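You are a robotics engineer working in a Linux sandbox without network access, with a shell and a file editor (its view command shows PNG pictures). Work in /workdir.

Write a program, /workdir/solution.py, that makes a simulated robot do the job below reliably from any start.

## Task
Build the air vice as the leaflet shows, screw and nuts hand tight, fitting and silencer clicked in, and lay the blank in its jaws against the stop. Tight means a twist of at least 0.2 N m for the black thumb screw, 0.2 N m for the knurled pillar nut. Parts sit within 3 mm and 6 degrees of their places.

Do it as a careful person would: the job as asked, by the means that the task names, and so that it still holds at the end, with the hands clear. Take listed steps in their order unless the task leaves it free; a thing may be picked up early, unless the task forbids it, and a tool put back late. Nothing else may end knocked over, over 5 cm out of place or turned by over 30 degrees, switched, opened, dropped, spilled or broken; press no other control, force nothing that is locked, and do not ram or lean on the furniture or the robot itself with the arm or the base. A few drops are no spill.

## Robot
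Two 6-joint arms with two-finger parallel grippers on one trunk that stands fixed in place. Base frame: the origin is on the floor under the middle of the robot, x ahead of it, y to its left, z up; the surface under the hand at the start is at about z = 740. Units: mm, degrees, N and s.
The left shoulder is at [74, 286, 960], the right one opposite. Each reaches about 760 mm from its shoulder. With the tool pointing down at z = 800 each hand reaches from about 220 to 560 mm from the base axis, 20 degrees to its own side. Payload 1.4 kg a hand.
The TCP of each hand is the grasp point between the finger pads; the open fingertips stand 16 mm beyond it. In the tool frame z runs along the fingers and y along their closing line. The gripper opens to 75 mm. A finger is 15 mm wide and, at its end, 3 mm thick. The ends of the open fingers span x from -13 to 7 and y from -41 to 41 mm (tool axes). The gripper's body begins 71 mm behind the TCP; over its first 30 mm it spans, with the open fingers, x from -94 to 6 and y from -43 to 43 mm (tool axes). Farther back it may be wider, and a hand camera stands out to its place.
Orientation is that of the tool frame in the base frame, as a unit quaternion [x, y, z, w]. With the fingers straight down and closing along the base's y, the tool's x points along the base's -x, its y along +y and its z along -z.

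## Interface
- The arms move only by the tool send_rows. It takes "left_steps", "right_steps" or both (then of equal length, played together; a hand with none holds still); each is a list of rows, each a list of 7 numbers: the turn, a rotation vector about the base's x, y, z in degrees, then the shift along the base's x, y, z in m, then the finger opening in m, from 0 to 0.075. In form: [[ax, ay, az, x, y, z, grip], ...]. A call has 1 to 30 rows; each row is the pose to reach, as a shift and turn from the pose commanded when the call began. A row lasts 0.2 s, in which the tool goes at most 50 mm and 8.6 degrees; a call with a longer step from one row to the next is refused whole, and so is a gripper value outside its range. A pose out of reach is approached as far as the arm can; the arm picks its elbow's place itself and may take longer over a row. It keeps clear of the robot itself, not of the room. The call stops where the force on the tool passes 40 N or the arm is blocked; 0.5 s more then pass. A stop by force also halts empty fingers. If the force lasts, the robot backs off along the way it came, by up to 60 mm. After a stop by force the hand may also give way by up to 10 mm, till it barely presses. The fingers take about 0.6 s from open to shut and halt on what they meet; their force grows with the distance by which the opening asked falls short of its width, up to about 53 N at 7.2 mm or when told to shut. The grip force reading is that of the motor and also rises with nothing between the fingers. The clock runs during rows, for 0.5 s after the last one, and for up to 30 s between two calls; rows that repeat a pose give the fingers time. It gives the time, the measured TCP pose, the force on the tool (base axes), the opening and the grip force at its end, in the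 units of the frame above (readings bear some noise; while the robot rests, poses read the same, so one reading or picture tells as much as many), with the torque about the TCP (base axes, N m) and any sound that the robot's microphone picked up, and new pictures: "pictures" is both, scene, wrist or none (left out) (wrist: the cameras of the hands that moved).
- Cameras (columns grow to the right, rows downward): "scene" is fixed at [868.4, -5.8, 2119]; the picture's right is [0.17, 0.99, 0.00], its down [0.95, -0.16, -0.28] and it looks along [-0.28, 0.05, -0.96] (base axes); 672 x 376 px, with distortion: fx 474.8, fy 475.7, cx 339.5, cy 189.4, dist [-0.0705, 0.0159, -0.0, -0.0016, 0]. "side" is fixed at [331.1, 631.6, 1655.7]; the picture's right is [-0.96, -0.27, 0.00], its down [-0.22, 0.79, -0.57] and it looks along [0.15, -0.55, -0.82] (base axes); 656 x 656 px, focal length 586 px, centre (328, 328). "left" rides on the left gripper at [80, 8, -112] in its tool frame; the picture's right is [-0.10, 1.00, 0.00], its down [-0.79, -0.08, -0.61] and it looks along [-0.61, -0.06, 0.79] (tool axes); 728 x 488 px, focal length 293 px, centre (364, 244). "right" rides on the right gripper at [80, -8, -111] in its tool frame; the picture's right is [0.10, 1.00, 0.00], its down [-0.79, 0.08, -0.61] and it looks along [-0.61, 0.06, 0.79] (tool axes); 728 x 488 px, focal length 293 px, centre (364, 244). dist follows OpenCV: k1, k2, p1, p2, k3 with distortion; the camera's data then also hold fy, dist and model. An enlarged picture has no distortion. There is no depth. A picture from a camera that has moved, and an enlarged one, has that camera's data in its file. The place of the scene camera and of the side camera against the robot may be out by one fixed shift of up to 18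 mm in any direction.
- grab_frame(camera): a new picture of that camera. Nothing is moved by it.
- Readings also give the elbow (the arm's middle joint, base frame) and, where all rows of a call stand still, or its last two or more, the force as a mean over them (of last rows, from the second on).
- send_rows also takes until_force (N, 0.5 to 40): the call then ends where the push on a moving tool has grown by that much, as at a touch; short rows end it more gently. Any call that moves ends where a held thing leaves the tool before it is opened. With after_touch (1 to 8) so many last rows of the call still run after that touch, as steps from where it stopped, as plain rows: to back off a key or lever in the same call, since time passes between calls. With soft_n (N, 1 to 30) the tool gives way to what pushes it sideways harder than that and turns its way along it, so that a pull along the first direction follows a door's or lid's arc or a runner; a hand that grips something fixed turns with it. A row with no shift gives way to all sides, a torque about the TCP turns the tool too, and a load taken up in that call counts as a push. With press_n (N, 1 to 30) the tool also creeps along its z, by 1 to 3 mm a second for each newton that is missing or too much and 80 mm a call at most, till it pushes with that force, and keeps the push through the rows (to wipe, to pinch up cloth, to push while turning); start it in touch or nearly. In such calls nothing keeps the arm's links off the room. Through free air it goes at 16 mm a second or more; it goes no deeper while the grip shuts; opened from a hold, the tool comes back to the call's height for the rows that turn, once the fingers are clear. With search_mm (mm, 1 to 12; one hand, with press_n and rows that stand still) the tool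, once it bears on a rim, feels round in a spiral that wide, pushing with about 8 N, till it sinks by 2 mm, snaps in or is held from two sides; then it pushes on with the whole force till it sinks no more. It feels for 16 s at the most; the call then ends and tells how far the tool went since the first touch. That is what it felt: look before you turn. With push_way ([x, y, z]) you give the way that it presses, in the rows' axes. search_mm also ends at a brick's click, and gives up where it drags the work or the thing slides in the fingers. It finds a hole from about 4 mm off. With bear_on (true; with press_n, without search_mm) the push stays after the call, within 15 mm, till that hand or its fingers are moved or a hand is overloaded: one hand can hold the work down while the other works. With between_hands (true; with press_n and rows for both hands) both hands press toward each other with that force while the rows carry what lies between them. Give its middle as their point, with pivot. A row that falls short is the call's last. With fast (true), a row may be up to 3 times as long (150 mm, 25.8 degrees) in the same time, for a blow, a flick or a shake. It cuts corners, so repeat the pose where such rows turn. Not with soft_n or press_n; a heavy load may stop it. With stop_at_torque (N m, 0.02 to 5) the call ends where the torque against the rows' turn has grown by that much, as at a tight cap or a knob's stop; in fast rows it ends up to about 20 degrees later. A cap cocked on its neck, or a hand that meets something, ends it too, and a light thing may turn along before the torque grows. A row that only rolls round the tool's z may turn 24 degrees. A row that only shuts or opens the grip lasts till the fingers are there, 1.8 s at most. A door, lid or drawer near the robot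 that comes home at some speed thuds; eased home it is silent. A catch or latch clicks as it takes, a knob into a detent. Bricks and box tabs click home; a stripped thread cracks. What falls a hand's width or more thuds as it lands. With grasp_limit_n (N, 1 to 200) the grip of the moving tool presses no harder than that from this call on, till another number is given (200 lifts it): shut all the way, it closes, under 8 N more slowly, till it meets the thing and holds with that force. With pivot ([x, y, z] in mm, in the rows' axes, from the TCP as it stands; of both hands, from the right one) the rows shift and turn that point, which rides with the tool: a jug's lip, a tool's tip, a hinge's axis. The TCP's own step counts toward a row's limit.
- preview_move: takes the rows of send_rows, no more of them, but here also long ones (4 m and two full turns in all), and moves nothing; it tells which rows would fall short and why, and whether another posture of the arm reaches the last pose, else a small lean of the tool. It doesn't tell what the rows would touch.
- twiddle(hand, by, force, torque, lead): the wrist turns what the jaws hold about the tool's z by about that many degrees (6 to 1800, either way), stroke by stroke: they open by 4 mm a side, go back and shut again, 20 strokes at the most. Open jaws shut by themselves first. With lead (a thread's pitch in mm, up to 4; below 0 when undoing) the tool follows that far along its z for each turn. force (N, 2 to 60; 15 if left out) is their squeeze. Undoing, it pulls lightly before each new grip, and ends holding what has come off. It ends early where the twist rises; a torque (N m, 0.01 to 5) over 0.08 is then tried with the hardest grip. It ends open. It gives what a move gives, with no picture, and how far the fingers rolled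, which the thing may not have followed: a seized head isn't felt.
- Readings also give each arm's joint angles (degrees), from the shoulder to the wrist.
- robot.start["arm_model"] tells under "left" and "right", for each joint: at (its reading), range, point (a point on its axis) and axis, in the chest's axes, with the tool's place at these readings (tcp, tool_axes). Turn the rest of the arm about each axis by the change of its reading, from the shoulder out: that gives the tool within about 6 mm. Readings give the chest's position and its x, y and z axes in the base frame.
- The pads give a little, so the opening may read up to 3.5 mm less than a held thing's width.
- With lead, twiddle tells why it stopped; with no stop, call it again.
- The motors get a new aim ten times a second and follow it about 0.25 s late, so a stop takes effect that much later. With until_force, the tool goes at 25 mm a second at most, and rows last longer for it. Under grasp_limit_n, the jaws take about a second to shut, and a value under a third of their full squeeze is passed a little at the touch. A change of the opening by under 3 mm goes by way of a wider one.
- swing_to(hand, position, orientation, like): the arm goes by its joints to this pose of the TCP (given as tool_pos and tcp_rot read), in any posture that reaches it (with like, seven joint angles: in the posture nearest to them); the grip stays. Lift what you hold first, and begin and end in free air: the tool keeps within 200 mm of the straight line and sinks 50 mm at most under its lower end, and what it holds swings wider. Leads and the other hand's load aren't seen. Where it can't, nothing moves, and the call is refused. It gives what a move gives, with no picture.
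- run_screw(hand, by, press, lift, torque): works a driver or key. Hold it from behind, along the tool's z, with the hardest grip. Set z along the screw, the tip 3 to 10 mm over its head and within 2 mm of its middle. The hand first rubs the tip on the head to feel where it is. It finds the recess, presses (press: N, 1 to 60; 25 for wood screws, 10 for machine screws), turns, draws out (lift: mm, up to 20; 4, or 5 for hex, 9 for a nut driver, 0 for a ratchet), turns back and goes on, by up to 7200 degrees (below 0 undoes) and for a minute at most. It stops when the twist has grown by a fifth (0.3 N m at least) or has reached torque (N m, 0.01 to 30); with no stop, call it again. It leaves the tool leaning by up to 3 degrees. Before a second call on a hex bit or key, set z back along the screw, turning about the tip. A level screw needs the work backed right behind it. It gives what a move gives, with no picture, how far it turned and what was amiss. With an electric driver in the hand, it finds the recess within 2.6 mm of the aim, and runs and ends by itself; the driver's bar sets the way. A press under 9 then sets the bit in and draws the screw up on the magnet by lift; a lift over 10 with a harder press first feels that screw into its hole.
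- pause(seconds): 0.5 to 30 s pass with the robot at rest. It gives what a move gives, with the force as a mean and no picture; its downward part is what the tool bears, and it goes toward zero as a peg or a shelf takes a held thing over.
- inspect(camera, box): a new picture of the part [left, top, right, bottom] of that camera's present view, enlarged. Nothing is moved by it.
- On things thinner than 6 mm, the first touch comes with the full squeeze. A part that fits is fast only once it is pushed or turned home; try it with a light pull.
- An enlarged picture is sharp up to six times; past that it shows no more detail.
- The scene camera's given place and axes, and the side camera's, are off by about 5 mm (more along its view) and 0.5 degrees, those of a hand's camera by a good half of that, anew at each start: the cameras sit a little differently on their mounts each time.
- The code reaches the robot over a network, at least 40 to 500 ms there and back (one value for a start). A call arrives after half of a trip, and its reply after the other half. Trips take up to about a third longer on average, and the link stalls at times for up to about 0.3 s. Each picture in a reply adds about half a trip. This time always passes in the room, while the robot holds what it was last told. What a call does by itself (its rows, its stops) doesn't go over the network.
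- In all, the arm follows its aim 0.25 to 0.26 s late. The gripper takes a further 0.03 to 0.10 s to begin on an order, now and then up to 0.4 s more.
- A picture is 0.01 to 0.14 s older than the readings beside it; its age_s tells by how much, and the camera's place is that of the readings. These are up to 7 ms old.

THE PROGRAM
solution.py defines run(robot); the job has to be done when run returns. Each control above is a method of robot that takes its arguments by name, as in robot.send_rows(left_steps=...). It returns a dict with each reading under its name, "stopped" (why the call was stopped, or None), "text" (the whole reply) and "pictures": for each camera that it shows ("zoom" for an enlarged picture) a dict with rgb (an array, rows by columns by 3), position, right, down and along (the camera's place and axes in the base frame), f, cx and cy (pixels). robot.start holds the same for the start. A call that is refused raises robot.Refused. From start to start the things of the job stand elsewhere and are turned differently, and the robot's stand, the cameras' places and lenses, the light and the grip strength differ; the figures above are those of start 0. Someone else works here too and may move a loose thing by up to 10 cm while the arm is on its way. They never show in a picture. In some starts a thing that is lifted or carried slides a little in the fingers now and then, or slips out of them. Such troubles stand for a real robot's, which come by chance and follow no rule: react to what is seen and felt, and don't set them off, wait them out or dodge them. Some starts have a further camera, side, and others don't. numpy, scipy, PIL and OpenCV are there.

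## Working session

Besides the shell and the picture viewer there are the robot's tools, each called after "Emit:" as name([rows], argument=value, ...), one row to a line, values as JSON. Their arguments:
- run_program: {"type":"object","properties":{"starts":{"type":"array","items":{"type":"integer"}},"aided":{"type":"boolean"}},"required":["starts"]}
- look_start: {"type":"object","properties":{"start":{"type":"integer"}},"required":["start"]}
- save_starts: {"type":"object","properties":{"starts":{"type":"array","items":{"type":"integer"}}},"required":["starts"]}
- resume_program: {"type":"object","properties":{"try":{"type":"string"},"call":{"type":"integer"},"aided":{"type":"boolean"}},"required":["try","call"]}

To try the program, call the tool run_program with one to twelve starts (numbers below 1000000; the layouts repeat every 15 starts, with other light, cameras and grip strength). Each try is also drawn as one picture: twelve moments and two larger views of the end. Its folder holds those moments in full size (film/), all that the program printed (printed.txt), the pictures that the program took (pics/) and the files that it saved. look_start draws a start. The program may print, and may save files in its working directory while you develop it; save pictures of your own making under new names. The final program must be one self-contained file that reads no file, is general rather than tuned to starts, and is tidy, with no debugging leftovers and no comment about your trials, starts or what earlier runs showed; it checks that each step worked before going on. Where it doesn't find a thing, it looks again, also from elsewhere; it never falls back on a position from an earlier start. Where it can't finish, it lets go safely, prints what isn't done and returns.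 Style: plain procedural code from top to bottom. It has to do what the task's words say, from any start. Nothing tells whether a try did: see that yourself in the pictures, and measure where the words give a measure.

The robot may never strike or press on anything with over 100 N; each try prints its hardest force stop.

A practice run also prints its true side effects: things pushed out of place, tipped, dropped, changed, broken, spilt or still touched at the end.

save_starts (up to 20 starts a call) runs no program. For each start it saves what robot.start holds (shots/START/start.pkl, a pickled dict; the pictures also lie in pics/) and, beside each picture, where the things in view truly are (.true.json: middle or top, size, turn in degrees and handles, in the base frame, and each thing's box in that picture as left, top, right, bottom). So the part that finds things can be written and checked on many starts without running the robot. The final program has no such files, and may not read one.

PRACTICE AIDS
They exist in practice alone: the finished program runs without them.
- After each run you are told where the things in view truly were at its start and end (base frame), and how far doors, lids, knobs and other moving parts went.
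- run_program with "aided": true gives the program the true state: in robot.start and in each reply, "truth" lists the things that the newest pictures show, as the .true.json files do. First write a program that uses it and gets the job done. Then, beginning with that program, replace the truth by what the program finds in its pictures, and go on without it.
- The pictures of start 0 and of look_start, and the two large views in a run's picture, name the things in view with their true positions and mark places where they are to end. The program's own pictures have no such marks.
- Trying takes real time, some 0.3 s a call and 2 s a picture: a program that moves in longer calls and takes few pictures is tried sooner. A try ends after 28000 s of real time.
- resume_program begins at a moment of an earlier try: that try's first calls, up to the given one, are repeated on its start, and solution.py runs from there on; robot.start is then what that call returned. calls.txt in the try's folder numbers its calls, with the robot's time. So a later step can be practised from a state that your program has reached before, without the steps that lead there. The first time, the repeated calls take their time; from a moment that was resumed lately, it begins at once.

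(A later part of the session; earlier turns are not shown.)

```bash
cd /workdir; cat dev/s6_move.py
```

```text
# ---------------------------------------------------------------- keeping clear

CELL, MAP_CORNER, MAP_SIZE = 2.0, np.array([-100.0, -1000.0]), (600, 1000)
WALL = 1300


def cells(points):
    index = np.rint((points[..., :2] - MAP_CORNER) / CELL).astype(np.int32)
    return index[..., 0].clip(0, MAP_SIZE[0] - 1), index[..., 1].clip(0, MAP_SIZE[1] - 1)


def footprint(points):
    return paint(np.zeros(MAP_SIZE, np.uint8), np.transpose(cells(points))[:, ::-1], 1)


def height_map(world, without=None):
    """The height of what stands at each place. Whatever is beside the table counts as a wall."""
    heights = np.full(MAP_SIZE, TABLE, np.float32)
    x, y = (MAP_CORNER[i] + CELL * np.arange(MAP_SIZE[i]) for i in (0, 1))
    low, high = world.table.min(0), world.table.max(0)
    heights[np.ix_(x > low[0] + 60, (y < low[1] - 35) | (y > high[1] + 35))] = WALL
    for thing in world.things:
        model = SHAPES[thing["kind"]]
        for piece, planes in zip(model["pieces"], model["planes"] @ inv(thing["T"])) if thing is not without else ():
            rows, columns = cells(apply(thing["T"], piece))
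            window = np.s_[rows.min():rows.max() + 1, columns.min():columns.max() + 1]
            mask = paint(np.zeros(heights[window].shape, np.uint8), np.c_[columns - columns.min(), rows - rows.min()], 1)
            top = apply(thing["T"], piece)[:, 2].max()
            for a, b, c, d in planes[planes[:, 2] > 0.3]:
                top = np.minimum(top, -(a * x[window[0], None] + b * y[window[1]] + d) / c)
            heights[window] = np.maximum(heights[window], top * mask)
    return heights


def widened(heights, margin):
    size = 2 * int(margin / CELL) + 1
    return cv2.dilate(heights, cv2.getStructuringElement(cv2.MORPH_ELLIPSE if size < 15 else cv2.MORPH_RECT, (size, size)))


def hand_points(narrow, wide):
    """Points of the hand (tool frame) that must stay clear while its opening is between the two."""
    points = []
    for z, x0, thickness in ((16, -6, 2.7), (8, -12, 4), (0, -18, 5.2), (-11, -27, 7), (-22, -37, 12), (-33, -47, 17),
                             (-44, -66, 22), (-54, -97, 29)):
        across = np.linspace(narrow / 2 + 1, wide / 2 + thickness, int((wide - narrow + 2 * thickness) / 20) + 2)
        points += itertools.product(np.linspace(x0, 6.5, int((6 - x0) / 11) + 2), np.r_[across, -across], [z])
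    points += itertools.product((-99, 9), np.linspace(-46, 46, 7), [-68])
    points += itertools.product(range(-81, 0, 18), (-46, 46), [-68])
    points += itertools.product((-99, -45, 9), (-46, 0, 46), [-90])
    ball = unit(np.array(list(itertools.product((-1, 0, 1), repeat=3)), float))
    camera = np.vstack([(87, 0, -118) + ball * (22, 28, 22), (48, 0, -118) + ball[::2] * 18])
    wrist = [drum(radius, z, z - 25, -44)[::2] for radius, z in ((38, -110), (46, -160), (50, -210))]
    return np.vstack([points, camera, *wrist])


def lift_needed(heights, poses, points):
    """How far each pose must be raised for the points to be above the heights."""
    placed = np.float32(points) @ np.float32(poses[..., :3, :3]).swapaxes(-1, -2) + np.float32(poses[..., None, :3, 3])
    return (heights[cells(placed)] - placed[..., 2]).max(-1)


# ---------------------------------------------------------------- moving

class Trouble(Exception):
    """A step did not work out."""


class Blocked(Trouble):
    """A move was cut short by what the hand met."""


def take(world, reply):
    """Notes the readings of a reply."""
    for arm in world.arms:
        angles = np.delete(reply[arm.name + "_joint angles"], 2) - (0, 0, 0, 0, 90, 0)
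        angles = angles * (-arm.side, 1, 1, 1, -arm.side, -arm.side)
        T, J = tool_pose(arm, angles)
        arm.angles = angles + np.linalg.pinv(J[:3]) @ (reply[arm.name + "_tool_pos"] - T[:3, 3])
        arm.opening = reply[arm.name + "_opening"]
        arm.force, arm.moment = np.array(reply[arm.name + "_force"]), np.array(reply[arm.name + "_moment"])
    for sound in re.findall("snap|click|pop", " ".join(re.findall("heard:.*", reply["text"]))):
        world.clicked = sound != "pop"
    return reply


def strain(arm, angles, wrench):
    """How far each joint's command must lead for the tool to exert a force (N) and torque (N mm)."""
    return tool_pose(arm, angles)[1].T @ wrench / STIFFNESS


def drive(world, arm, commands, grips=None):
    """Sends joint commands, a row each, or several where the step is too long."""
    poses, openings = [arm.sent], [arm.grip]
    for angles, grip in zip(commands, np.broadcast_to(arm.grip if grips is None else grips, len(commands))):
        last = poses[-1]
        step = pose_twist(tool_pose(arm, angles)[0] @ inv(last), last[:3, 3])
        count = int(max(np.linalg.norm(step[:3]) / 140, np.degrees(np.linalg.norm(step[3:])) / 25)) + 1
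        poses += [twist_pose(step * (i + 1) / count, last[:3, 3]) @ last for i in range(count)]
        openings += [float(np.clip(grip, 0, OPEN))] * count
    ends = list(range(len(poses), 1, -30))[::-1]
    for first, end in zip([1] + ends, ends):
        rows = [np.r_[np.degrees(rotvec(T[:3, :3] @ arm.sent[:3, :3].T)), (T - arm.sent)[:3, 3] / 1000, grip / 1000].tolist()
                for T, grip in zip(poses[first:end], openings[first:end])]
        reply = take(world, world.robot.send_rows(**{arm.name + "_steps": rows}, fast=True))
        arm.sent, arm.grip, arm.parked = poses[end - 1], openings[end - 1], False
        if reply["stopped"]:
            arm.sent = tool_pose(arm, arm.angles)[0]
            raise (Trouble if "left the tool" in reply["stopped"] else Blocked)(reply["stopped"])


def at_rest(arm, angles):
    """The command that holds the arm at these readings with no joint straining against its friction."""
    droop = (-0.07, 1.03, -0.05, 0.48, 0, 0) - sag(angles) * (0, 0.73, 0, 0.42, 0, 0)
    return angles - droop + arm.trim + strain(arm, angles, arm.load)


def along(arm, path, push=0.0):
    """The commands that take the arm through these readings, each joint led by its friction, pushing down (N)."""
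    steps = np.diff(np.vstack([arm.angles, path]), axis=0)
    leads = np.clip(steps * len(path) / 0.1, -1, 1) * FRICTION + steps * DRAG
    return [at_rest(arm, angles) + lead + strain(arm, angles, np.r_[-push * UP, 0, 0, 0]) for angles, lead in zip(path, leads)]


def eased(steps):
    """Shares from 0 to 1, slow at both ends."""
    return 0.5 - 0.5 * np.cos(np.linspace(0, np.pi, int(steps) + 3))


def reaching(arm, poses):
    """The readings for tool poses. Where the arm can't take one, the tool tips outward about its pinch."""
    angles, room = readings_for(arm, np.reshape(poses, (-1, 4, 4)))
    for i in np.flatnonzero(room < 1):
        pinch = apply(poses[i], PAD)
        axis, tips = unit(np.cross(pinch - arm.shoulder, UP)), np.arange(31)
        tipped, rooms = readings_for(arm, np.array([about(rot(axis * tip), pinch) @ poses[i] for tip in np.radians(tips)]))
        angles[i] = tipped[np.argmax(np.minimum(rooms, 1) - 0.3 * tips)]
    return angles


def straight(arm, goal, step):
    """Readings on the straight way from where the tool is to goal, about step mm apart."""
    start = hand(arm)
    twist = pose_twist(goal @ inv(start), start[:3, 3])
    shares = eased(max(np.linalg.norm(twist[:3]), 150 * np.linalg.norm(twist[3:])) / step)[1:]
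    return reaching(arm, [twist_pose(twist * share, start[:3, 3]) @ start for share in shares])


def note_miss(arm, aim):
    """Corrects what is known of the robot's command by how the arm, at rest in free air, has missed its aim."""
    miss = arm.angles - aim
    twist, usual = tool_pose(arm, aim)[1] @ miss, np.repeat([1.5, 0.012], 3)
    twist = np.clip(twist, -7 * usual, 7 * usual) - 0.65 * np.clip(twist, -usual, usual)
    arm.sent = twist_pose(twist, arm.sent[:3, 3]) @ arm.sent
    arm.trim = 0.97 * arm.trim - 0.1 * miss * (np.abs(miss).max() < 1.5)


def glide(world, arm, goal, step=10.0, grip=None):
    """Goes straight to goal, to within a few mm."""
    path = straight(arm, goal, step)
    drive(world, arm, along(arm, [*path, path[-1]]), grip)


def run_in(arm, aim, tip, start):
    """The change of the joints that shifts the tip to `start` and in which every joint takes a fair part."""
    J = lever(tip) @ tool_pose(arm, aim)[1]
    changes = np.array([(-0.7, 0, elbow, 0, 0, -1.5) for elbow in np.arange(0.5, 6, 0.25)])
    changes[:, [1, 3, 4]] = np.linalg.solve(J[:3, [1, 3, 4]], (start - changes @ J[:3].T).T).T
    least = np.minimum(changes[:, 1:4] / (-1.2, 1.5, -1.5), 1).min(1)
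    return changes[np.argmax(15 * least - np.degrees(np.linalg.norm(changes @ J[3:].T, axis=1)))]


def alight(world, arm, goal, way=(), grip=None, free=True, start=10 * UP):
    """Comes down on goal from `start` beside it, after the readings of way.

    All joints ease in together from the same side each time, so that their error repeats. Where
    goal is in free air, that error is trimmed out for the next moves.
    """
    aim = reaching(arm, [goal])[0]
    change = run_in(arm, aim, goal[:3, :3] @ (arm.held["in_hand"][:3, 3] if arm.held else PAD), start)
    top, last = np.clip(aim + change, *LIMITS), way[-1] if len(way) else arm.angles
    commands = along(arm, [*way, *(last + np.outer((0.4, 0.8, 1, 1), top - last))])
    shares = np.r_[np.linspace(1, 0, 6)[1:] ** 2, 0]
    commands += [at_rest(arm, aim + (share + step * DRAG) * (top - aim)) - np.sign(change) * FRICTION
                 for share, step in zip(shares, np.diff(np.r_[1, shares]))] + [at_rest(arm, aim)]
    drive(world, arm, commands, np.where(np.arange(len(commands)) < len(way) // 2, arm.grip, arm.grip if grip is None else grip))
    if free:
        note_miss(arm, aim)
    trace("alight", (pose_twist(hand(arm) @ inv(goal), apply(goal, PAD)) * DEG).round(1), "J3 %d" % aim[2], free)


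def folded(arm, swing):
    """The joint angles of the arm drawn in, and swung outward by so many degrees."""
    return np.array([swing * arm.side, 2, 104, 74, 0, 0.0])


def sweep(first, last):
    """Joint angles from first to last, easing in and out, and how far along each is."""
    share = eased((np.abs(last - first) / (7, 6, 9, 12, 12, 14)).max())
    return first + np.outer(share, last - first), share


def way_to(world, arm, goal, grip=None):
    """Readings that take the tool up, across over everything, and down to just above goal."""
    if arm.parked:
        drive(world, arm, sweep(arm.angles, folded(arm, 15))[0][::2])
    arm.local = np.eye(4)
    start = hand(arm)
    points = hand_points(min(arm.opening, grip or OPEN), max(arm.opening, grip or 0))
    if arm.held:
        points = np.vstack([points, apply(arm.held["in_hand"], SHAPES[arm.held["kind"]]["corners"])])
    heights = height_map(world)
    heights = widened(np.maximum(heights * (heights < WALL), np.float32(TABLE + 35)), 24) + 25
    ends = np.array([start, goal])
    for _ in range(5):
        first, last = reaching(arm, ends)
        across, share = sweep(first, last)
        lifts = lift_needed(heights, np.array([hand(arm, angles) for angles in across]), points).clip(0, 120)
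        if lifts.max() < 2:
            break
        ends[:, 2, 3] += [(lifts * np.minimum(2 - 2 * share, 1)).max(), (lifts * np.minimum(2 * share, 1)).max()]
    rise, fall = ends[:, 2, 3] - (start[2, 3], goal[2, 3])
    up = [shifted(start, UP * z) for z in (4, 10, 20, 35, *range(55, 500, 25)) if z < rise - 5]
    down = [shifted(goal, UP * z) for z in range(12, 500, 25) if z < fall][::-1]
    return [*reaching(arm, up), *across, *reaching(arm, down)]


def travel(world, arm, goal, grip=None):
    alight(world, arm, goal, way_to(world, arm, shifted(goal, UP * 10), grip), grip)


def descend(world, arm, goal, grip=None):
    """Goes straight to just above goal and alights on it."""
    alight(world, arm, goal, straight(arm, shifted(goal, UP * 14), 12), grip, free=False)


def swing_aside(world, arm):
    """Sends the arm to its place beside the shoulder."""
    T = pose(rz(80 * arm.side) @ DOWN, (90, 520 * arm.side, 980))
    take(world, world.robot.swing_to(hand=arm.name, position=T[:3, 3].tolist(),
                                     orientation=Rotation.from_matrix(T[:3, :3]).as_quat().tolist()))
    arm.sent, arm.parked = T, True


def park(world, arm):
    """Takes the arm out of the way."""
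    if not arm.parked:
        drive(world, arm, along(arm, way_to(world, arm, hand(arm, folded(arm, 15)))))
        swing_aside(world, arm)
```

```bash
cd /workdir; cat dev/s8_plan.py; cat dev/s2_shapes.py
```

```text
# ---------------------------------------------------------------- choosing grasps

NEVER = 1000.0
# Where things can be pinched: point, turn of the closing line from the thing's y, width, cost, room along the face.
PINCHES = dict(
    dowel=[((0, 0, 24), 0, 10, 0, 0)],
    pin=[((0, 0, 50), 0, 10, 0, 0)],
    screw=[((0, 0, 60), 0, 26, 0, 0)],
    nut=[((0, 0, 31), 0, 25, 0, 0), ((0, 0, 12), 0, 15, 3, 0)],
    fitting=[((0, 0, 24), 0, 14, 0, 0)],
    silencer=[((0, 0, 20), 0, 14, 0, 0)],
    fixed=[((-1, 0, 17), 90, 38, 0, 22)],
    slider=[((0, 0, 16), 90, 40, 0, 14), ((0, 0, 20), 0, 50, 0, 12)],
    keeper=[((0, 0, 9), 90, 48, 0, 12), ((0, 8, 9), 90, 48, 0.3, 0), ((0, 0, 9), 0, 36, 0, 17)],
    cylinder=[((0, 0, 35), 90, 60, 0, 16), ((-1, 0, 30), 0, 50, 0, 18)],
    soft=[((5, 0, 28), 0, 56, 0, 0), ((5.8, 19, 33), 90, 11.6, 0.5, 0), ((5.8, -19, 33), 90, 11.6, 0.5, 0)],
    guard=[((0, 0, 28), 0, 51, 0, 10), ((0, 0, 37), 90, 32.8, 1, 20)],
    blank=[((0, 0, 14), 0, 56.4, 0, 22), ((0, 0, 14), 90, 64, 1, 19)],
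)
# Each finger's gap to the thing, the hand's margin to everything else, and the cost of having no more.
CLEARANCES = ((3, 0, 5.0), (4.5, 2, 2.0), (6.5, 5, 0.6), (9, 9, 0.0))


def rougher(kind, G, point, width, slide):
    """Grasps that end up much like G once the fingers have squared the thing, with their extra costs."""
    model = SHAPES[kind]
    if kind in ROUND:
        turns = [(G[:3, :3] @ rz(skew), 4 + abs(skew) / 20 + 12 * abs(G[2, 2])) for skew in range(-90, 91, 15) if abs(G[2, 2]) < 0.5]
        return [(pose(R, model["middle"] - 1.25 * R @ PAD), extra) for R, extra in turns if np.ptp(model["corners"] @ R[:, 1]) < width + 18]
    found = [(shifted(about(rz(skew), point) @ G, slide * share), abs(skew) / 6 + np.linalg.norm(slide * share) / 8)
             for skew in range(-40, 41, 10) for share in ((-1, 0, 1) if slide.any() else (0,))]
    wide = hand_points(OPEN, OPEN)
    return [(T, extra) for T, extra in found if extra and not inside(apply(T, wide), dict(kind=kind, T=np.eye(4)), 3.5).any()]


def grasps(kind):
    """The ways to hold a thing: tool pose in its frame, width, cost, and rougher ways that end up much the same."""
    found, thing = [], dict(kind=kind, T=np.eye(4))
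    for (point, turn, width, cost, room), flip in itertools.product(PINCHES[kind], (0,) if kind in ROUND else (0, 180)):
        snug, point = hand_points(width + 3, width + 9), np.array(point, float)
        for tilt in range(-180, 180, 5 if kind in ROUND else 10):
            R = rz(turn + flip) @ ry(-tilt) @ DOWN
            G = pose(R, point - R @ PAD)
            if not inside(apply(G, snug), thing, 1.2).any():
                found.append(SimpleNamespace(G=G, width=width, cost=cost, rough=rougher(kind, G, point, width, rz(turn)[:, 0] * room)))
    return found


def symmetries(kind):
    """The motions that leave a thing as it was."""
    turns = range(0, 360, 10) if kind in ROUND else (0, 180) if kind in ("slider", "guard", "blank") else (0,)
    flips = (0, 180) if kind in ("dowel", "blank", "keeper") else (0,)
    return np.array([about(ry(flip), SHAPES[kind]["middle"]) @ pose(rz(turn)) for flip in flips for turn in turns])


def clearance_maps(world, thing):
    heights = height_map(world, thing)
    return [widened(heights, margin) + 1 for _, margin, _ in CLEARANCES]


def pose_costs(arm, maps, poses, width, give):
    """How awkward each tool pose is, and its clearance. The hand may stay up to `give` higher than the pose."""
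    flat = poses.reshape(-1, 4, 4)
    costs, levels = np.full(len(flat), NEVER), np.zeros(len(flat), int)
    live = np.flatnonzero((flat[:, 2, 2] < -0.3) & (np.linalg.norm(flat[:, :3, 3] - arm.shoulder, axis=1) < 780))
    angles, room = readings_for(arm, flat[live])
    tilt = 1 + flat[live, 2, 2]
    posture = stretch(angles) ** 2 + (np.maximum(12 - room, 0) / 7) ** 2 + tilt + (np.maximum(tilt - 0.36, 0) / 0.18) ** 2
    live, posture = live[room > 0], posture[room > 0]
    for level, (heights, (gap, _, cost)) in enumerate(zip(maps, CLEARANCES)):
        points = hand_points(width, min(width + 2 * gap, OPEN) if width else 0)
        lift = np.concatenate([lift_needed(heights, flat[some], points) for some in np.array_split(live, len(live) // 2000 + 1)])
        live, posture, lift = live[lift <= give], posture[lift <= give], lift[lift <= give]
        total = posture + cost + 3 * (np.maximum(lift, 0) / give) ** 2
        levels[live[total < costs[live]]] = level
        costs[live] = np.minimum(costs[live], total)
    return costs.reshape(poses.shape[:-2]), levels.reshape(poses.shape[:-2])


def grasp_costs(world, maps, kind, poses, ways, give):
    """The cost of each arm holding the thing at each pose in each way, at its best symmetry."""
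    alike = np.array(poses)[:, None] @ symmetries(kind)
    return np.array([np.transpose([pose_costs(arm, maps, alike @ way.G, way.width, give)[0].min(1) + way.cost for way in ways])
                     for arm in world.arms])


def free_spots(world, thing, radius):
    """Places spread over the free table within easy reach."""
    free = footprint(world.table) & (height_map(world, thing) < TABLE + 1)
    room = cv2.distanceTransform(free, cv2.DIST_L2, 5) * CELL - radius
    spots = np.argwhere(room[::5, ::5] > 8) * 5 * CELL + MAP_CORNER
    near, far = np.sort([np.linalg.norm(spots - arm.shoulder[:2], axis=1) for arm in world.arms], axis=0)
    merit = np.minimum(room[cells(spots)], 45) - np.maximum(np.abs(near - 450) - 50, 0) / 3 - np.maximum(far - 520, 0) / 15
    found = []
    while len(found) < 14 and merit.max(initial=-99) > -40:
        found.append(np.r_[spots[merit.argmax()], TABLE])
        merit[np.linalg.norm(spots - found[-1][:2], axis=1) < 50] = -99
    return found


def site(T, entry=0.0, give=3.0, cost=0.0, final=False, against=(0, 0, 0), press=0.0):
    """A place for a thing. It meets its seat `entry` above it, and may be let go `give` above it.

    On its way down it is to touch a face or stop in the direction `against` of the base, aiming `press` beyond it.
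    """
    return SimpleNamespace(T=T, entry=entry, give=give, cost=cost, final=final, against=against, press=press)


def stopovers(world, thing, lying):
    """Where the thing can be put down to be taken anew."""
    kind, found = thing["kind"], []
    for i, rest in enumerate(rests(kind)[:None if lying else 1]):
        if kind in ("screw", "pin") and i == 0 or kind in ("pin", "silencer") and lean(rest) > 170:
            continue
        radius = np.linalg.norm(apply(rest, SHAPES[kind]["corners"])[:, :2], axis=1).max()
        rolls = kind in ROUND and abs(rest[2, 2]) < 0.99
        if rolls and lean(thing["T"]) > 150:
            rest = resting(kind, ry(105))
        turns = range(0, 360, 20) if rolls or kind not in ROUND else [0]
        found += [site(pose(rz(turn), spot) @ rest, cost=4 * rolls + 2 * (kind in ("dowel", "fitting", "silencer")))
                  for spot in free_spots(world, thing, radius + 20 * (kind in ROUND)) for turn in turns]
    depth = SINKS.get(kind)
    heights = widened(height_map(world, thing), 14)
    for rack, (x, y, z, radius) in itertools.product(of_kind(world.things, "rack"), RACK_HOLES if depth else []):
        T = pose(p=apply(rack["T"], (x, y, z - depth)))
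        if radius > 5 and heights[cells(T[:3, 3])] < TABLE + RACK_TOP + 3:
            found.append(site(T, depth, 4))
    return found


def settled(kind, T):
    """The pose that a round thing falls into when it is let go at T on the table."""
    rest = min(rests(kind), key=lambda rest: abs(lean(rest) - lean(T)))
    turn = heading(T[:, 2:]) - heading(rest[:, 2:])
    return pose(rz(turn), (*middle(dict(kind=kind, T=T))[:2], TABLE)) @ rest


def plan(world, thing, goal):
    """Chooses how to take the thing on its way to goal: a grasp, and the sites that it may go to, with their costs."""
    kind, maps = thing["kind"], clearance_maps(world, thing)
    ways = world.grasps[kind] = world.grasps.get(kind) or grasps(kind)
    direct = 2 * grasp_costs(world, maps, kind, [goal.T], ways, goal.give)[:, 0]
    picks = []
    for (a, arm), (w, way) in itertools.product(enumerate(world.arms), enumerate(ways)):
        holds, extras = zip((way.G, 0), *way.rough)
        poses = (thing["T"] @ symmetries(kind))[:, None] @ np.array(holds)
        for rough, width in ((slice(1), way.width), (slice(1, None), min(way.width + 14, OPEN - 6))):
            costs, levels = pose_costs(arm, maps, poses[:, rough], width, 4.0)
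            costs = costs + extras[rough] + way.cost
            for T in arm.failures:
                costs += 3 * (np.linalg.norm((poses[:, rough] - T) * (60, 60, 60, 1), axis=(2, 3)) < 45)
            if costs.min(initial=NEVER) < NEVER:
                i = np.unravel_index(costs.argmin(), costs.shape)
                picks.append(SimpleNamespace(arm=arm, T=poses[:, rough][i], G=way.G, width=way.width, rough=bool(rough.start), cost=costs[i],
                                             opening=min(width + 2 * CLEARANCES[levels[i]][0], OPEN), index=(a, w)))
    onward, sites = np.full_like(direct, NEVER), []

    def total(pick):
        return pick.cost + min(onward[pick.index], NEVER if pick.rough else direct[pick.index])

    for lying, enough in ((False, direct.min() + 5), (True, direct.min() + 30)):
        if picks and min(map(total, picks)) > enough:
            sites = stopovers(world, thing, lying)
            if sites:
                costs = grasp_costs(world, maps, kind, [s.T for s in sites], ways, 4.0)
                fees = np.array([s.cost + 4 for s in sites])
                for _ in range(5):
                    values = fees + (costs + np.minimum(direct, onward)[:, None]).min((0, 2))
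                    onward = (costs + values[:, None]).min(1)
                for s, value in zip(sites, values):
                    s.cost = value
    if min(map(total, picks), default=NEVER) >= NEVER:
        return SimpleNamespace(thing=thing, total=NEVER)
    best = min(picks, key=total)
    trace("plan", kind, best.arm.name, "rough" * best.rough, "pick", best.cost, "direct", direct[best.index], direct.min(), "via", onward[best.index], "tilt", 180 - lean(best.T), "J3", readings_for(best.arm, best.T)[0][2])
    return SimpleNamespace(**vars(best), thing=thing, total=total(best), sites=sites + [goal] * (not best.rough))


def seat(x, y, z, turn=0, **how):
    return site(pose(rz(turn), (x, y, z)), final=True, **how)


# The leaflet's steps, with each part's place on the base.
STEPS = [
    ("dowel", seat(-116, 26, DECK - 13.6, entry=13.6, give=8)),
    ("dowel", seat(-116, -26, DECK - 13.6, entry=13.6, give=8)),
    ("fixed", seat(-111, 0, DECK, entry=16.4)),
    ("screw", seat(-116, 0, DECK - 2.5, entry=34.5)),
    ("slider", seat(2.8, 0, DECK, entry=6.1)),
    ("keeper", seat(13.1, 45, RAIL, entry=23.3)),
    ("keeper", seat(13.1, -45, RAIL, 180, entry=23.3)),
    ("cylinder", seat(92.2, 0, DECK, entry=23.4)),
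    *[("nut", seat(x, y, RAIL + 17.5, entry=5.8)) for y in (52, -52) for x in (13.1, 92.2)],
    ("soft", seat(-92, 0, DECK, entry=21.5, give=14, against=(-1, 0, 0), press=1.5)),
    ("soft", seat(-17.2, 0, DECK, 180, entry=21.5, give=14, against=(1, 0, 0), press=1.5)),
    ("guard", seat(42.5, 0, DECK, entry=16, give=15)),
    ("silencer", seat(74.2, 0, DECK + 34, entry=8, give=1)),
    ("fitting", seat(110.2, 0, DECK + 34, entry=8, give=1)),
    ("pin", seat(-54.7, 37.6, DECK - 13.6, entry=13.6)),
    ("blank", seat(-54.6, 0.6, DECK + 35, 90, entry=5, against=(0, 1, 0))),
]


def finger(side):
    """One finger, with its flat inner face at y = 0 of the tool frame."""
    def section(x0, x1, thickness, z):
        return [(x0, 0, z), (x1, 0, z), (x1, side * thickness, z), (x0, side * thickness, z)]
    tip, waist, root = section(-6, 5.8, 2.7, 16), section(-26.9, 6.6, 7, -11.3), section(-62, 7, 22.6, -50)
    heel = section(-60, 0, 19, -42) + section(-97, 7, 28, -55) + section(-97, 7, 28, -71)
    return shape(lumps=[tip + waist, waist + root, heel],
                 lines=[(tip[0], tip[1]), (tip[1], tip[2]), (tip[2], waist[2]), (waist[2], root[2]), (tip[0], waist[0])])


# Each thing's frame is at the middle of its foot. The base's x runs from the fixed jaw to the cylinder.
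DECK, RAIL, RACK_TOP = 21.6, 27.7, 16.0
PLATE = [(-15.1, -36.5, DECK), (58.3, -36.5, DECK), (58.3, 36.5, DECK), (-15.1, 36.5, DECK)]
RACK_HOLES = [(x, -28, RACK_TOP, 5.5 if x < 0 else 4.2) for x in (-112, -67, -22, 23, 68)]
STEM = upright(0, 0, [(3.1, 0), (3.9, 0.9), (3.9, 8)])
SHAPES = dict(
    base=shape([(-135, 135, -64.9, 64.9, 0, DECK), (-15.8, 135, 36.6, 64.9, DECK, RAIL),
                (-15.8, 135, -64.9, -36.6, DECK, RAIL)],
               [upright(x, y, [(3.7, RAIL), (3.7, 49.5), (2.9, 51)]) for x in (13.1, 92.2) for y in (-52, 52)]
               + [upright(x, y, [(2.9, RAIL), (2.9, 32.8), (1.7, 34.8)]) for x in (-1.9, 28.1) for y in (-52, 52)],
               [(-116, 26, DECK, 5.1), (-116, -26, DECK, 5.1), (-116, 0, DECK, 4.2), (-54.7, 37.6, DECK, 5.1)],
               [(PLATE[i - 1], PLATE[i]) for i in range(4)], step=2),
    rack=shape([(-135, 135, -52, 52, 0, RACK_TOP)],
               [upright(x, 28, [(3.7, RACK_TOP), (3.7, 26.6), (2.5, 28)]) for x in (-112, -58, -4, 50, 113)],
               RACK_HOLES, step=2),
    leaflet=shape(lumps=[block(0, 230, -210, 210, 0, 4) + [(150, -210, 280), (150, 210, 280)]], step=2,
                  lines=[((0, -210, 4), (0, 210, 4)), ((0, -210, 4), (20, -210, 41)), ((0, 210, 4), (20, 210, 41))]),
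    spacer=shape(lathes=[upright(0, 0, [(9, 0), (9, 14)])], holes=[(0, 0, 14, 4.3), (0, 0, 0, 4.3)]),
    dowel=shape(lathes=[upright(0, 0, [(3.5, 0), (5, 1.7), (5, 28.3), (3.5, 30)])]),
    fixed=shape([(-19, 9.9, -38, 38, 0, 32)] + t_slot(19, -1, 38),
                holes=[(-5, y, z, r) for y, r in ((-26, 5.35), (0, 4.25), (26, 5.35)) for z in (0, 32)]),
    screw=shape(lathes=[upright(0, 0, [(2.8, 0), (3.9, 1.5), (3.9, 42), (8, 42), (8, 52), (12.95, 52), (12.95, 66)])]),
    slider=shape([(-10.9, 10.9, -25, 25, 0, 32), (-20, 20, 25, 36, 0, 5.7), (-20, 20, -36, -25, 0, 5.7)]
                 + t_slot(-20, 1, 25) + t_slot(20, -1, 25)),
    keeper=shape([(-24, 24, -18, 18, 0, 10)],
                 holes=[(x, 7, z, r) for x, r in ((-15.1, 3.8), (0, 4.7), (15.1, 3.8)) for z in (0, 10)]),
    cylinder=shape([(-30, 30, -25, 25, 0, 42), (-20, 20, 25, 63, 6, 15.9), (-20, 20, -63, -25, 6, 15.9)],
                   [(pose(ry(-90), (0, 0, 20.3)), [(9.9, 30), (9.9, 31), (3.9, 31), (3.9, 74), (8.2, 74), (8.2, 78)])],
                   [(0, y, z, 4.5) for y in (-52, 52) for z in (6, 15.9)] + [(x, 0, 42, 4.25) for x in (-18, 18)]),
    nut=shape(lathes=[upright(0, 0, [(7.5, 0), (7.5, 23.8), (12.6, 23.8), (12.25, 37)])],
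              holes=[(0, 0, 37, 4.3), (0, 0, 0, 4.3)]),
    soft=shape([(0, 7.6, -28, 28, 0, 40), (7.6, 11.6, -28, 28, 0, 35), (-4.7, 0, -4.4, 4.4, 10.5, 31.8),
                (-9.1, -4.7, -9.3, 9.3, 10.5, 31.8)]),
    guard=shape([(-16.4, 16.4, -25.5, 25.5, 33.6, 36.3), (-16.4, 16.4, 22.7, 25.5, 0, 33.6),
                 (-16.4, 16.4, -25.5, -22.7, 0, 33.6)]),
    silencer=shape(lathes=[STEM, upright(0, 0, [(6.8, 16), (5.3, 29), (4.2, 30)])], lumps=[drum(7.8, 8, 16)]),
    fitting=shape(lathes=[STEM, upright(0, 0, [(7, 16), (7, 27)])], holes=[(0, 0, 27, 2.9)], lumps=[drum(7.8, 8, 16)]),
    pin=shape(lathes=[upright(0, 0, [(3.6, 0), (5, 1.6), (5, 51.6), (5, 64.5), (3.8, 66)])]),
    blank=shape([(-32, 32, -28.2, 28.2, 0, 19)]),
    beam=shape([(-79, 163, -433, 433, 798, 860)], lumps=[drum(42, 860, 960, 60) + (0, y, 0) for y in (-300, 300)], step=6),
    finger=finger(1),
    thumb=finger(-1),
    palm=shape(lumps=[block(-97, 7, -45, 45, -90, -64), drum(33, -250, -90, -44)]),
    limb=shape(lumps=[block(-75, 45, -50, 50, -40, 300)]),
)
ROUND = ("dowel", "screw", "nut", "spacer", "silencer", "fitting", "pin")
```

```bash
cd /workdir; W=150 dev/G 046_start19 842 1010 bear height | cut -c1-170 | head -150
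```

```text
842 DONE nut
842 plan soft left pick 0.56 direct 7.08 7.08 via 1000.00 tilt 19.96 J3 84.23
842 plan soft left pick 0.06 direct 33.50 7.08 via 11.70 tilt 20.00 J3 73.56
843 alight [-0.1 -0.7 -0.6 0. 0. -0.2] J3 80 True
844 closely soft 0.84 301 [-3.2 4.26 2.54 1.39 0.35 -0.47]
845 alight [-0.5 0.1 -0.7 -0.1 0. 0.1] J3 84 False
846 gripped 10.90 [0.96 0.13 0.39 0.01 0. -0.15]
847 site True 5.90 [576. 186. 762.] gap 4.50
848 alight [-1.7 0.4 -1.1 0.1 0.2 0.] J3 63 True
850 vice 0.86 220 [0.08 -0.26 -0. -0. 0. 0.02]
851 held soft 0.81 219 [-1.63 -0.14 2.42 -0.97 2.3 -0.04]
852 alight [-0.3 -0.9 0.1 -0.5 -0.1 -0.] J3 72 False
852 peck 0 [-0.2 -0.3 19.6] early 7.93
858 vice 0.86 210 [0.14 0.08 -0. -0. 0. -0.07]
859 HOME? soft 0.78 318 [0.35 0.25 0.04 0.24 -0.91 0.67]
859 DONE soft
859 plan soft left pick 0.63 direct 3.37 3.37 via 1000.00 tilt 30.00 J3 84.67
860 alight [0.6 0.1 0.4 -0. -0. 0.1] J3 80 True
861 closely soft 0.79 344 [-0.11 -1.38 1.9 -0.33 0.45 -0.16]
862 alight [1. 0.4 0.5 -0.1 0.1 0.1] J3 83 False
863 gripped 10.90 [-0.44 1.08 -0.52 -0.04 -0.15 -0.05]
864 site True 1.64 [576. 111. 762.] gap 9
865 alight [-1. 0.1 -1.5 -0.1 0.2 0.] J3 75 True
867 vice 0.82 183 [-0.2 -0.04 0. -0. 0. 0.04]
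868 held soft 0.79 253 [-0.71 0.01 0.48 0.28 0.22 -0.92]
869 alight [-1.3 7.1 -0.5 1.1 0.3 0.4] J3 76 False
869 peck 0 [-6.3 -1.5 18.8] early 8.29
874 vice 0.79 167 [0.16 -0.01 -0. -0. -0. 0.07]
875 HOME? soft 0.25 366 [-8.87 -5.36 1.25 -0.27 0.18 0.25]
875 HOME? soft 0.86 365 [-8.88 -5.53 1.37 -0.29 0.19 0.25]
876 alight [0. -1.1 -0.1 -0.2 -0. -0.3] J3 71 True
878 vice 0.82 156 [-0.12 0.12 -0. -0. 0. -0.05]
879 HOME? soft 0.49 251 [1.71 0.79 -0.31 2.21 -0.2 -0.16]
879 HOME? soft 0.82 389 [-8.52 -4.87 0.88 -0.23 0.16 0.34]
880 alight [0.2 0.6 -2.1 0.1 0.1 0.2] J3 43 True
882 vice 0.88 159 [0.19 0.11 0. -0. 0. -0.07]
883 HOME? soft 0.76 312 [-1.29 -1.16 -5.2 1.29 -3.07 1.72]
883 DONE soft
883 nudge guard left 22.78 [-29. -17. 0.] [-17. 84. 37. -7. 16. 72.] 65.00 [22. 13. 19.]
884 alight [0.1 0.1 2.7 -0. -0.1 -0.] J3 39 True
885 closely guard 0.86 260 [-0.86 -1.42 -1.43 -0.43 0.86 -0.71]
886 alight [-0.1 0.2 -0.6 0. 0.1 0.1] J3 34 False
887 nudged [-20.48 -6.27 0.73] [3.1 -0.3 -0.4]
890 closely guard 0.86 118 [-1.54 -0.31 5.2 0.24 -0.01 1.69]
890 nudge guard left 30.19 [-14. 23. 0.] [-19. 87. 37. -11. 2. -85.] 65.00 [21. -35. 17.]
892 STOPPED stopped in row 4 (left hand): the force on the tool passed its limit at 40 N (the readings are from after the stop); the commanded pose is
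892 TROUBLE stopped in row 4 (left hand): the force on the tool passed its limit at 40 N (the readings are from after the stop); the commanded pose is
904 group base 0.85 0 [-12. 5.13 -0. -0. 0. 1.79]
904 group rack 0.98 0 [-0.14 -0.07 0. -0. 0. -0.02]
906 alight [-0.1 0.1 -1.1 0.1 0.2 -0.1] J3 51 True
907 examine ['guard'] [728. 46. 758.] guard 0.76 [729. 46. 757.] 0.70
907 nudge guard left 24.09 [-18. -11. 0.] [-18. 80. 41. -2. 15. 73.] 60.00 [21. 14. 19.]
908 alight [0.3 0.2 0.6 0.1 -0. -0.2] J3 42 True
909 closely guard 0.83 257 [0.05 -2.15 -1.43 -0.32 -0.14 -0.56]
910 alight [-0.6 0.4 0. 0.2 -0.1 0.2] J3 40 False
911 nudged [-15.86 -5.66 -3.91] [0.8 0.1 1.7]
914 closely guard 0.86 215 [-3.62 -0.99 1.31 -0.16 -0.12 0.82]
914 nudge guard left 23.26 [-23. -15. 0.] [-14. 82. 40. -3. 34. 67.] 65.00 [26. 17. 16.]
915 alight [-0.6 0.7 0. 0. 0.1 0.3] J3 41 True
916 closely guard 0.75 303 [-0.96 0.66 -1.25 0.16 0.41 0.04]
917 alight [0.7 -0. 0.3 0. -0.1 -0.1] J3 39 False
918 nudged [-13.09 3.56 -2.89] [4.5 0.8 1.5]
921 closely guard 0.86 203 [4.29 -5.29 1.21 0.01 -0.48 1.02]
921 nudge guard left 23.39 [-22. 33. 0.] [-23. 83. 33. 3. 12. 56.] 60.00 [23. -34. 20.]
922 alight [0.9 -1. 3.8 -0.3 -0.3 -0.] J3 32 True
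923 closely guard 0.94 227 [0.86 3.07 -1.46 0.43 0.45 -0.12]
924 alight [0.4 -0.5 -1.6 -0.2 0.1 -0.2] J3 31 False
925 nudged [-19.41 27.4 -1.57] [6.2 -2.4 -0.3]
928 closely guard 0.87 323 [-6.06 7.61 1.4 -0.65 -0.1 2.52]
928 plan guard left rough pick 21.44 direct 2002.00 12.71 via 18.18 tilt 40.22 J3 27.82
928 nudge guard left 18.78 [-20. 27. 0.] [-14. 80. 41. 5. 17. -58.] 55.00 [20. -28. 18.]
929 alight [0.3 0. -2.6 0.1 -0.3 -0.1] J3 40 True
930 closely guard 0.85 307 [-0.42 0.63 -1.96 0.68 0.07 0.14]
931 alight [0.4 0.1 0. -0.2 -0.1 -0.1] J3 40 False
932 nudged [-18.5 23.98 -0.9] [9. -1.4 0.6]
935 closely guard 0.79 109 [-9.37 4.77 1.01 -0.16 -0.34 2.19]
935 plan guard left rough pick 13.02 direct 2002.00 12.66 via 18.12 tilt 40.26 J3 42.10
935 nudge guard left 25.56 [21. -27. 0.] [-11. 55. 85. -7. 6. -65.] 45.00 [-30. 37. 13.]
936 alight [-0.9 0.3 -1.9 -0.1 0.1 0.1] J3 83 True
937 closely guard 0.88 176 [0.91 0.11 -1.53 0.08 -0.13 -0.51]
938 alight [-0.1 0.2 0.6 0.1 -0.1 -0.1] J3 84 False
939 nudged [11.27 -15.69 -17.72] [0.2 1.7 1.9]
942 closely guard 0.78 135 [-8.23 8.76 0.56 0.07 0.08 0.12]
942 plan guard left rough pick 13.43 direct 2002.00 12.66 via 18.12 tilt 40.28 J3 41.04
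942 nudge guard left 25.55 [13. -17. 0.] [-9. 62. 69. 5. 17. -38.] 45.00 [-21. 27. 14.]
943 alight [0. 0.1 -0.8 -0. 0.2 0.] J3 67 True
944 closely guard 0.89 114 [0.5 1.55 -1.68 -0.36 0.12 -0.24]
945 alight [-0.1 0.1 0.4 -0. 0. 0.] J3 68 False
946 nudged [1.99 -11.13 -18.29] [3.3 0.5 -0.4]
949 closely guard 0.82 85 [1.31 3.34 0.26 -0.06 -0.41 -1.14]
949 plan guard left rough pick 12.40 direct 2002.00 12.63 via 18.10 tilt 40.66 J3 39.63
949 nudge guard left 25.54 [13. -17. 0.] [-10. 63. 67. 6. 17. -38.] 45.00 [-21. 28. 14.]
950 alight [0. -0.4 -0.3 0.1 -0.1 -0.1] J3 64 True
951 closely guard 0.90 110 [-1.75 0.33 -1.5 -0.07 0.46 -0.16]
952 alight [0.2 0.7 0.3 -0.1 -0.2 0.1] J3 67 False
953 nudged [2.12 -9.78 -19.32] [-2.7 0.2 0.9]
956 closely guard 0.80 84 [1.35 4.71 0.16 0.09 -0.18 -0.41]
956 plan guard left rough pick 13.64 direct 2002.00 12.63 via 18.10 tilt 40.40 J3 36.67
956 nudge guard left 25.48 [12. -17. 0.] [-9. 63. 69. 5. 18. -52.] 45.00 [-20. 28. 13.]
957 alight [-0.8 0.6 -0.1 0. -0. 0.1] J3 66 True
958 closely guard 0.85 149 [-1.17 0.44 -2.03 0.21 -0.07 -0.2]
959 alight [-0.1 -0.3 -0.1 -0. 0. -0.1] J3 69 False
960 nudged [1.81 -8.69 -18.76] [-7.6 1.6 1.]
963 closely guard 0.73 87 [-0.29 3.75 0.89 0.09 0.09 0.84]
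963 plan guard left rough pick 14.16 direct 2002.00 12.64 via 18.11 tilt 40.27 J3 35.77
963 nudge guard left 25.51 [13. -17. 0.] [-9. 63. 69. 5. 18. -52.] 45.00 [-21. 28. 13.]
964 alight [0.3 -0. 0.3 -0.1 -0.1 -0.] J3 66 True
965 closely guard 0.89 151 [-0.17 1.25 -1.83 -0.15 -0.07 -0.33]
966 alight [0.4 0.8 0.3 0. 0.1 0.3] J3 68 False
967 nudged [2.66 -9.46 -18.93] [-5.1 0.7 0.6]
970 closely guard 0.72 107 [-0.21 3.69 0.62 0.15 0.12 2.17]
970 plan guard left rough pick 14.97 direct 2002.00 12.64 via 18.11 tilt 40.23 J3 33.44
971 alight [-1.1 0.6 -5.8 0.2 0.6 0.1] J3 26 True
972 closely guard 0.85 175 [1.53 0.93 -1.73 -0.38 0.2 -0.65]
973 alight [-1.9 -0.1 1.4 0.1 0.4 -0.2] J3 31 False
974 gripped 32.00 [-0.2 -0.63 -2.14 0.15 0.31 0.13]
975 site False 17.11 [440. -10. 740.] gap 9
976 alight [1. -0.5 5.8 -0.2 -0.1 0.] J3 92 True
977 held guard 0.93 241 [-7.6 -0.78 4.76 -0.25 -0.44 1.]
978 alight [2. -1.8 3.9 -0.2 -0.7 -0.1] J3 94 False
978 peck 0 [2. 2.4 2.] early 0
980 TROUBLE no way is found to take the guard to its place
992 group base 0.86 0 [-0.01 0.01 0. -0. 0. -0.01]
992 group rack 0.98 0 [-0.02 -0.03 0. -0. -0. -0.]
992 plan guard left pick 0.24 direct 12.72 12.72 via 1000.00 tilt 40.13 J3 97.10
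994 alight [-0.2 0.8 0.2 0. -0.3 -0.1] J3 94 True
995 closely guard 0.86 387 [-0.63 -4.99 1.63 -0.47 0.22 0.06]
996 alight [0.2 0.6 0.5 0.2 0.1 0.2] J3 96 False
997 gripped 50.30 [-0.1 0.02 -0.57 -0.09 0.21 -0.06]
998 site True 12.47 [565. 56. 762.] gap 6.50
999 alight [0.8 0.2 -1.7 0.2 -0.1 0.1] J3 38 True
1001 vice 0.83 163 [0.03 -0.15 0. -0. 0. 0.08]
1002 held guard 0.83 493 [-0.12 -0.23 -0.72 -0.05 0.28 0.11]
1003 alight [-0.6 0.8 -1.6 0.4 0.3 0.1] J3 42 False
1003 peck 0 [-1. -0.7 12.4] early 9.61
1008 vice 0.82 156 [0.03 0.06 0. -0. 0. 0.04]
1009 HOME? guard 0.74 264 [-0.96 -1.56 -0.19 0.02 0.03 0.96]
1009 DONE guard
1009 plan silencer right pick 0.36 direct 0.71 0.36 via 1000.00 tilt 49.96 J3 141.52
```

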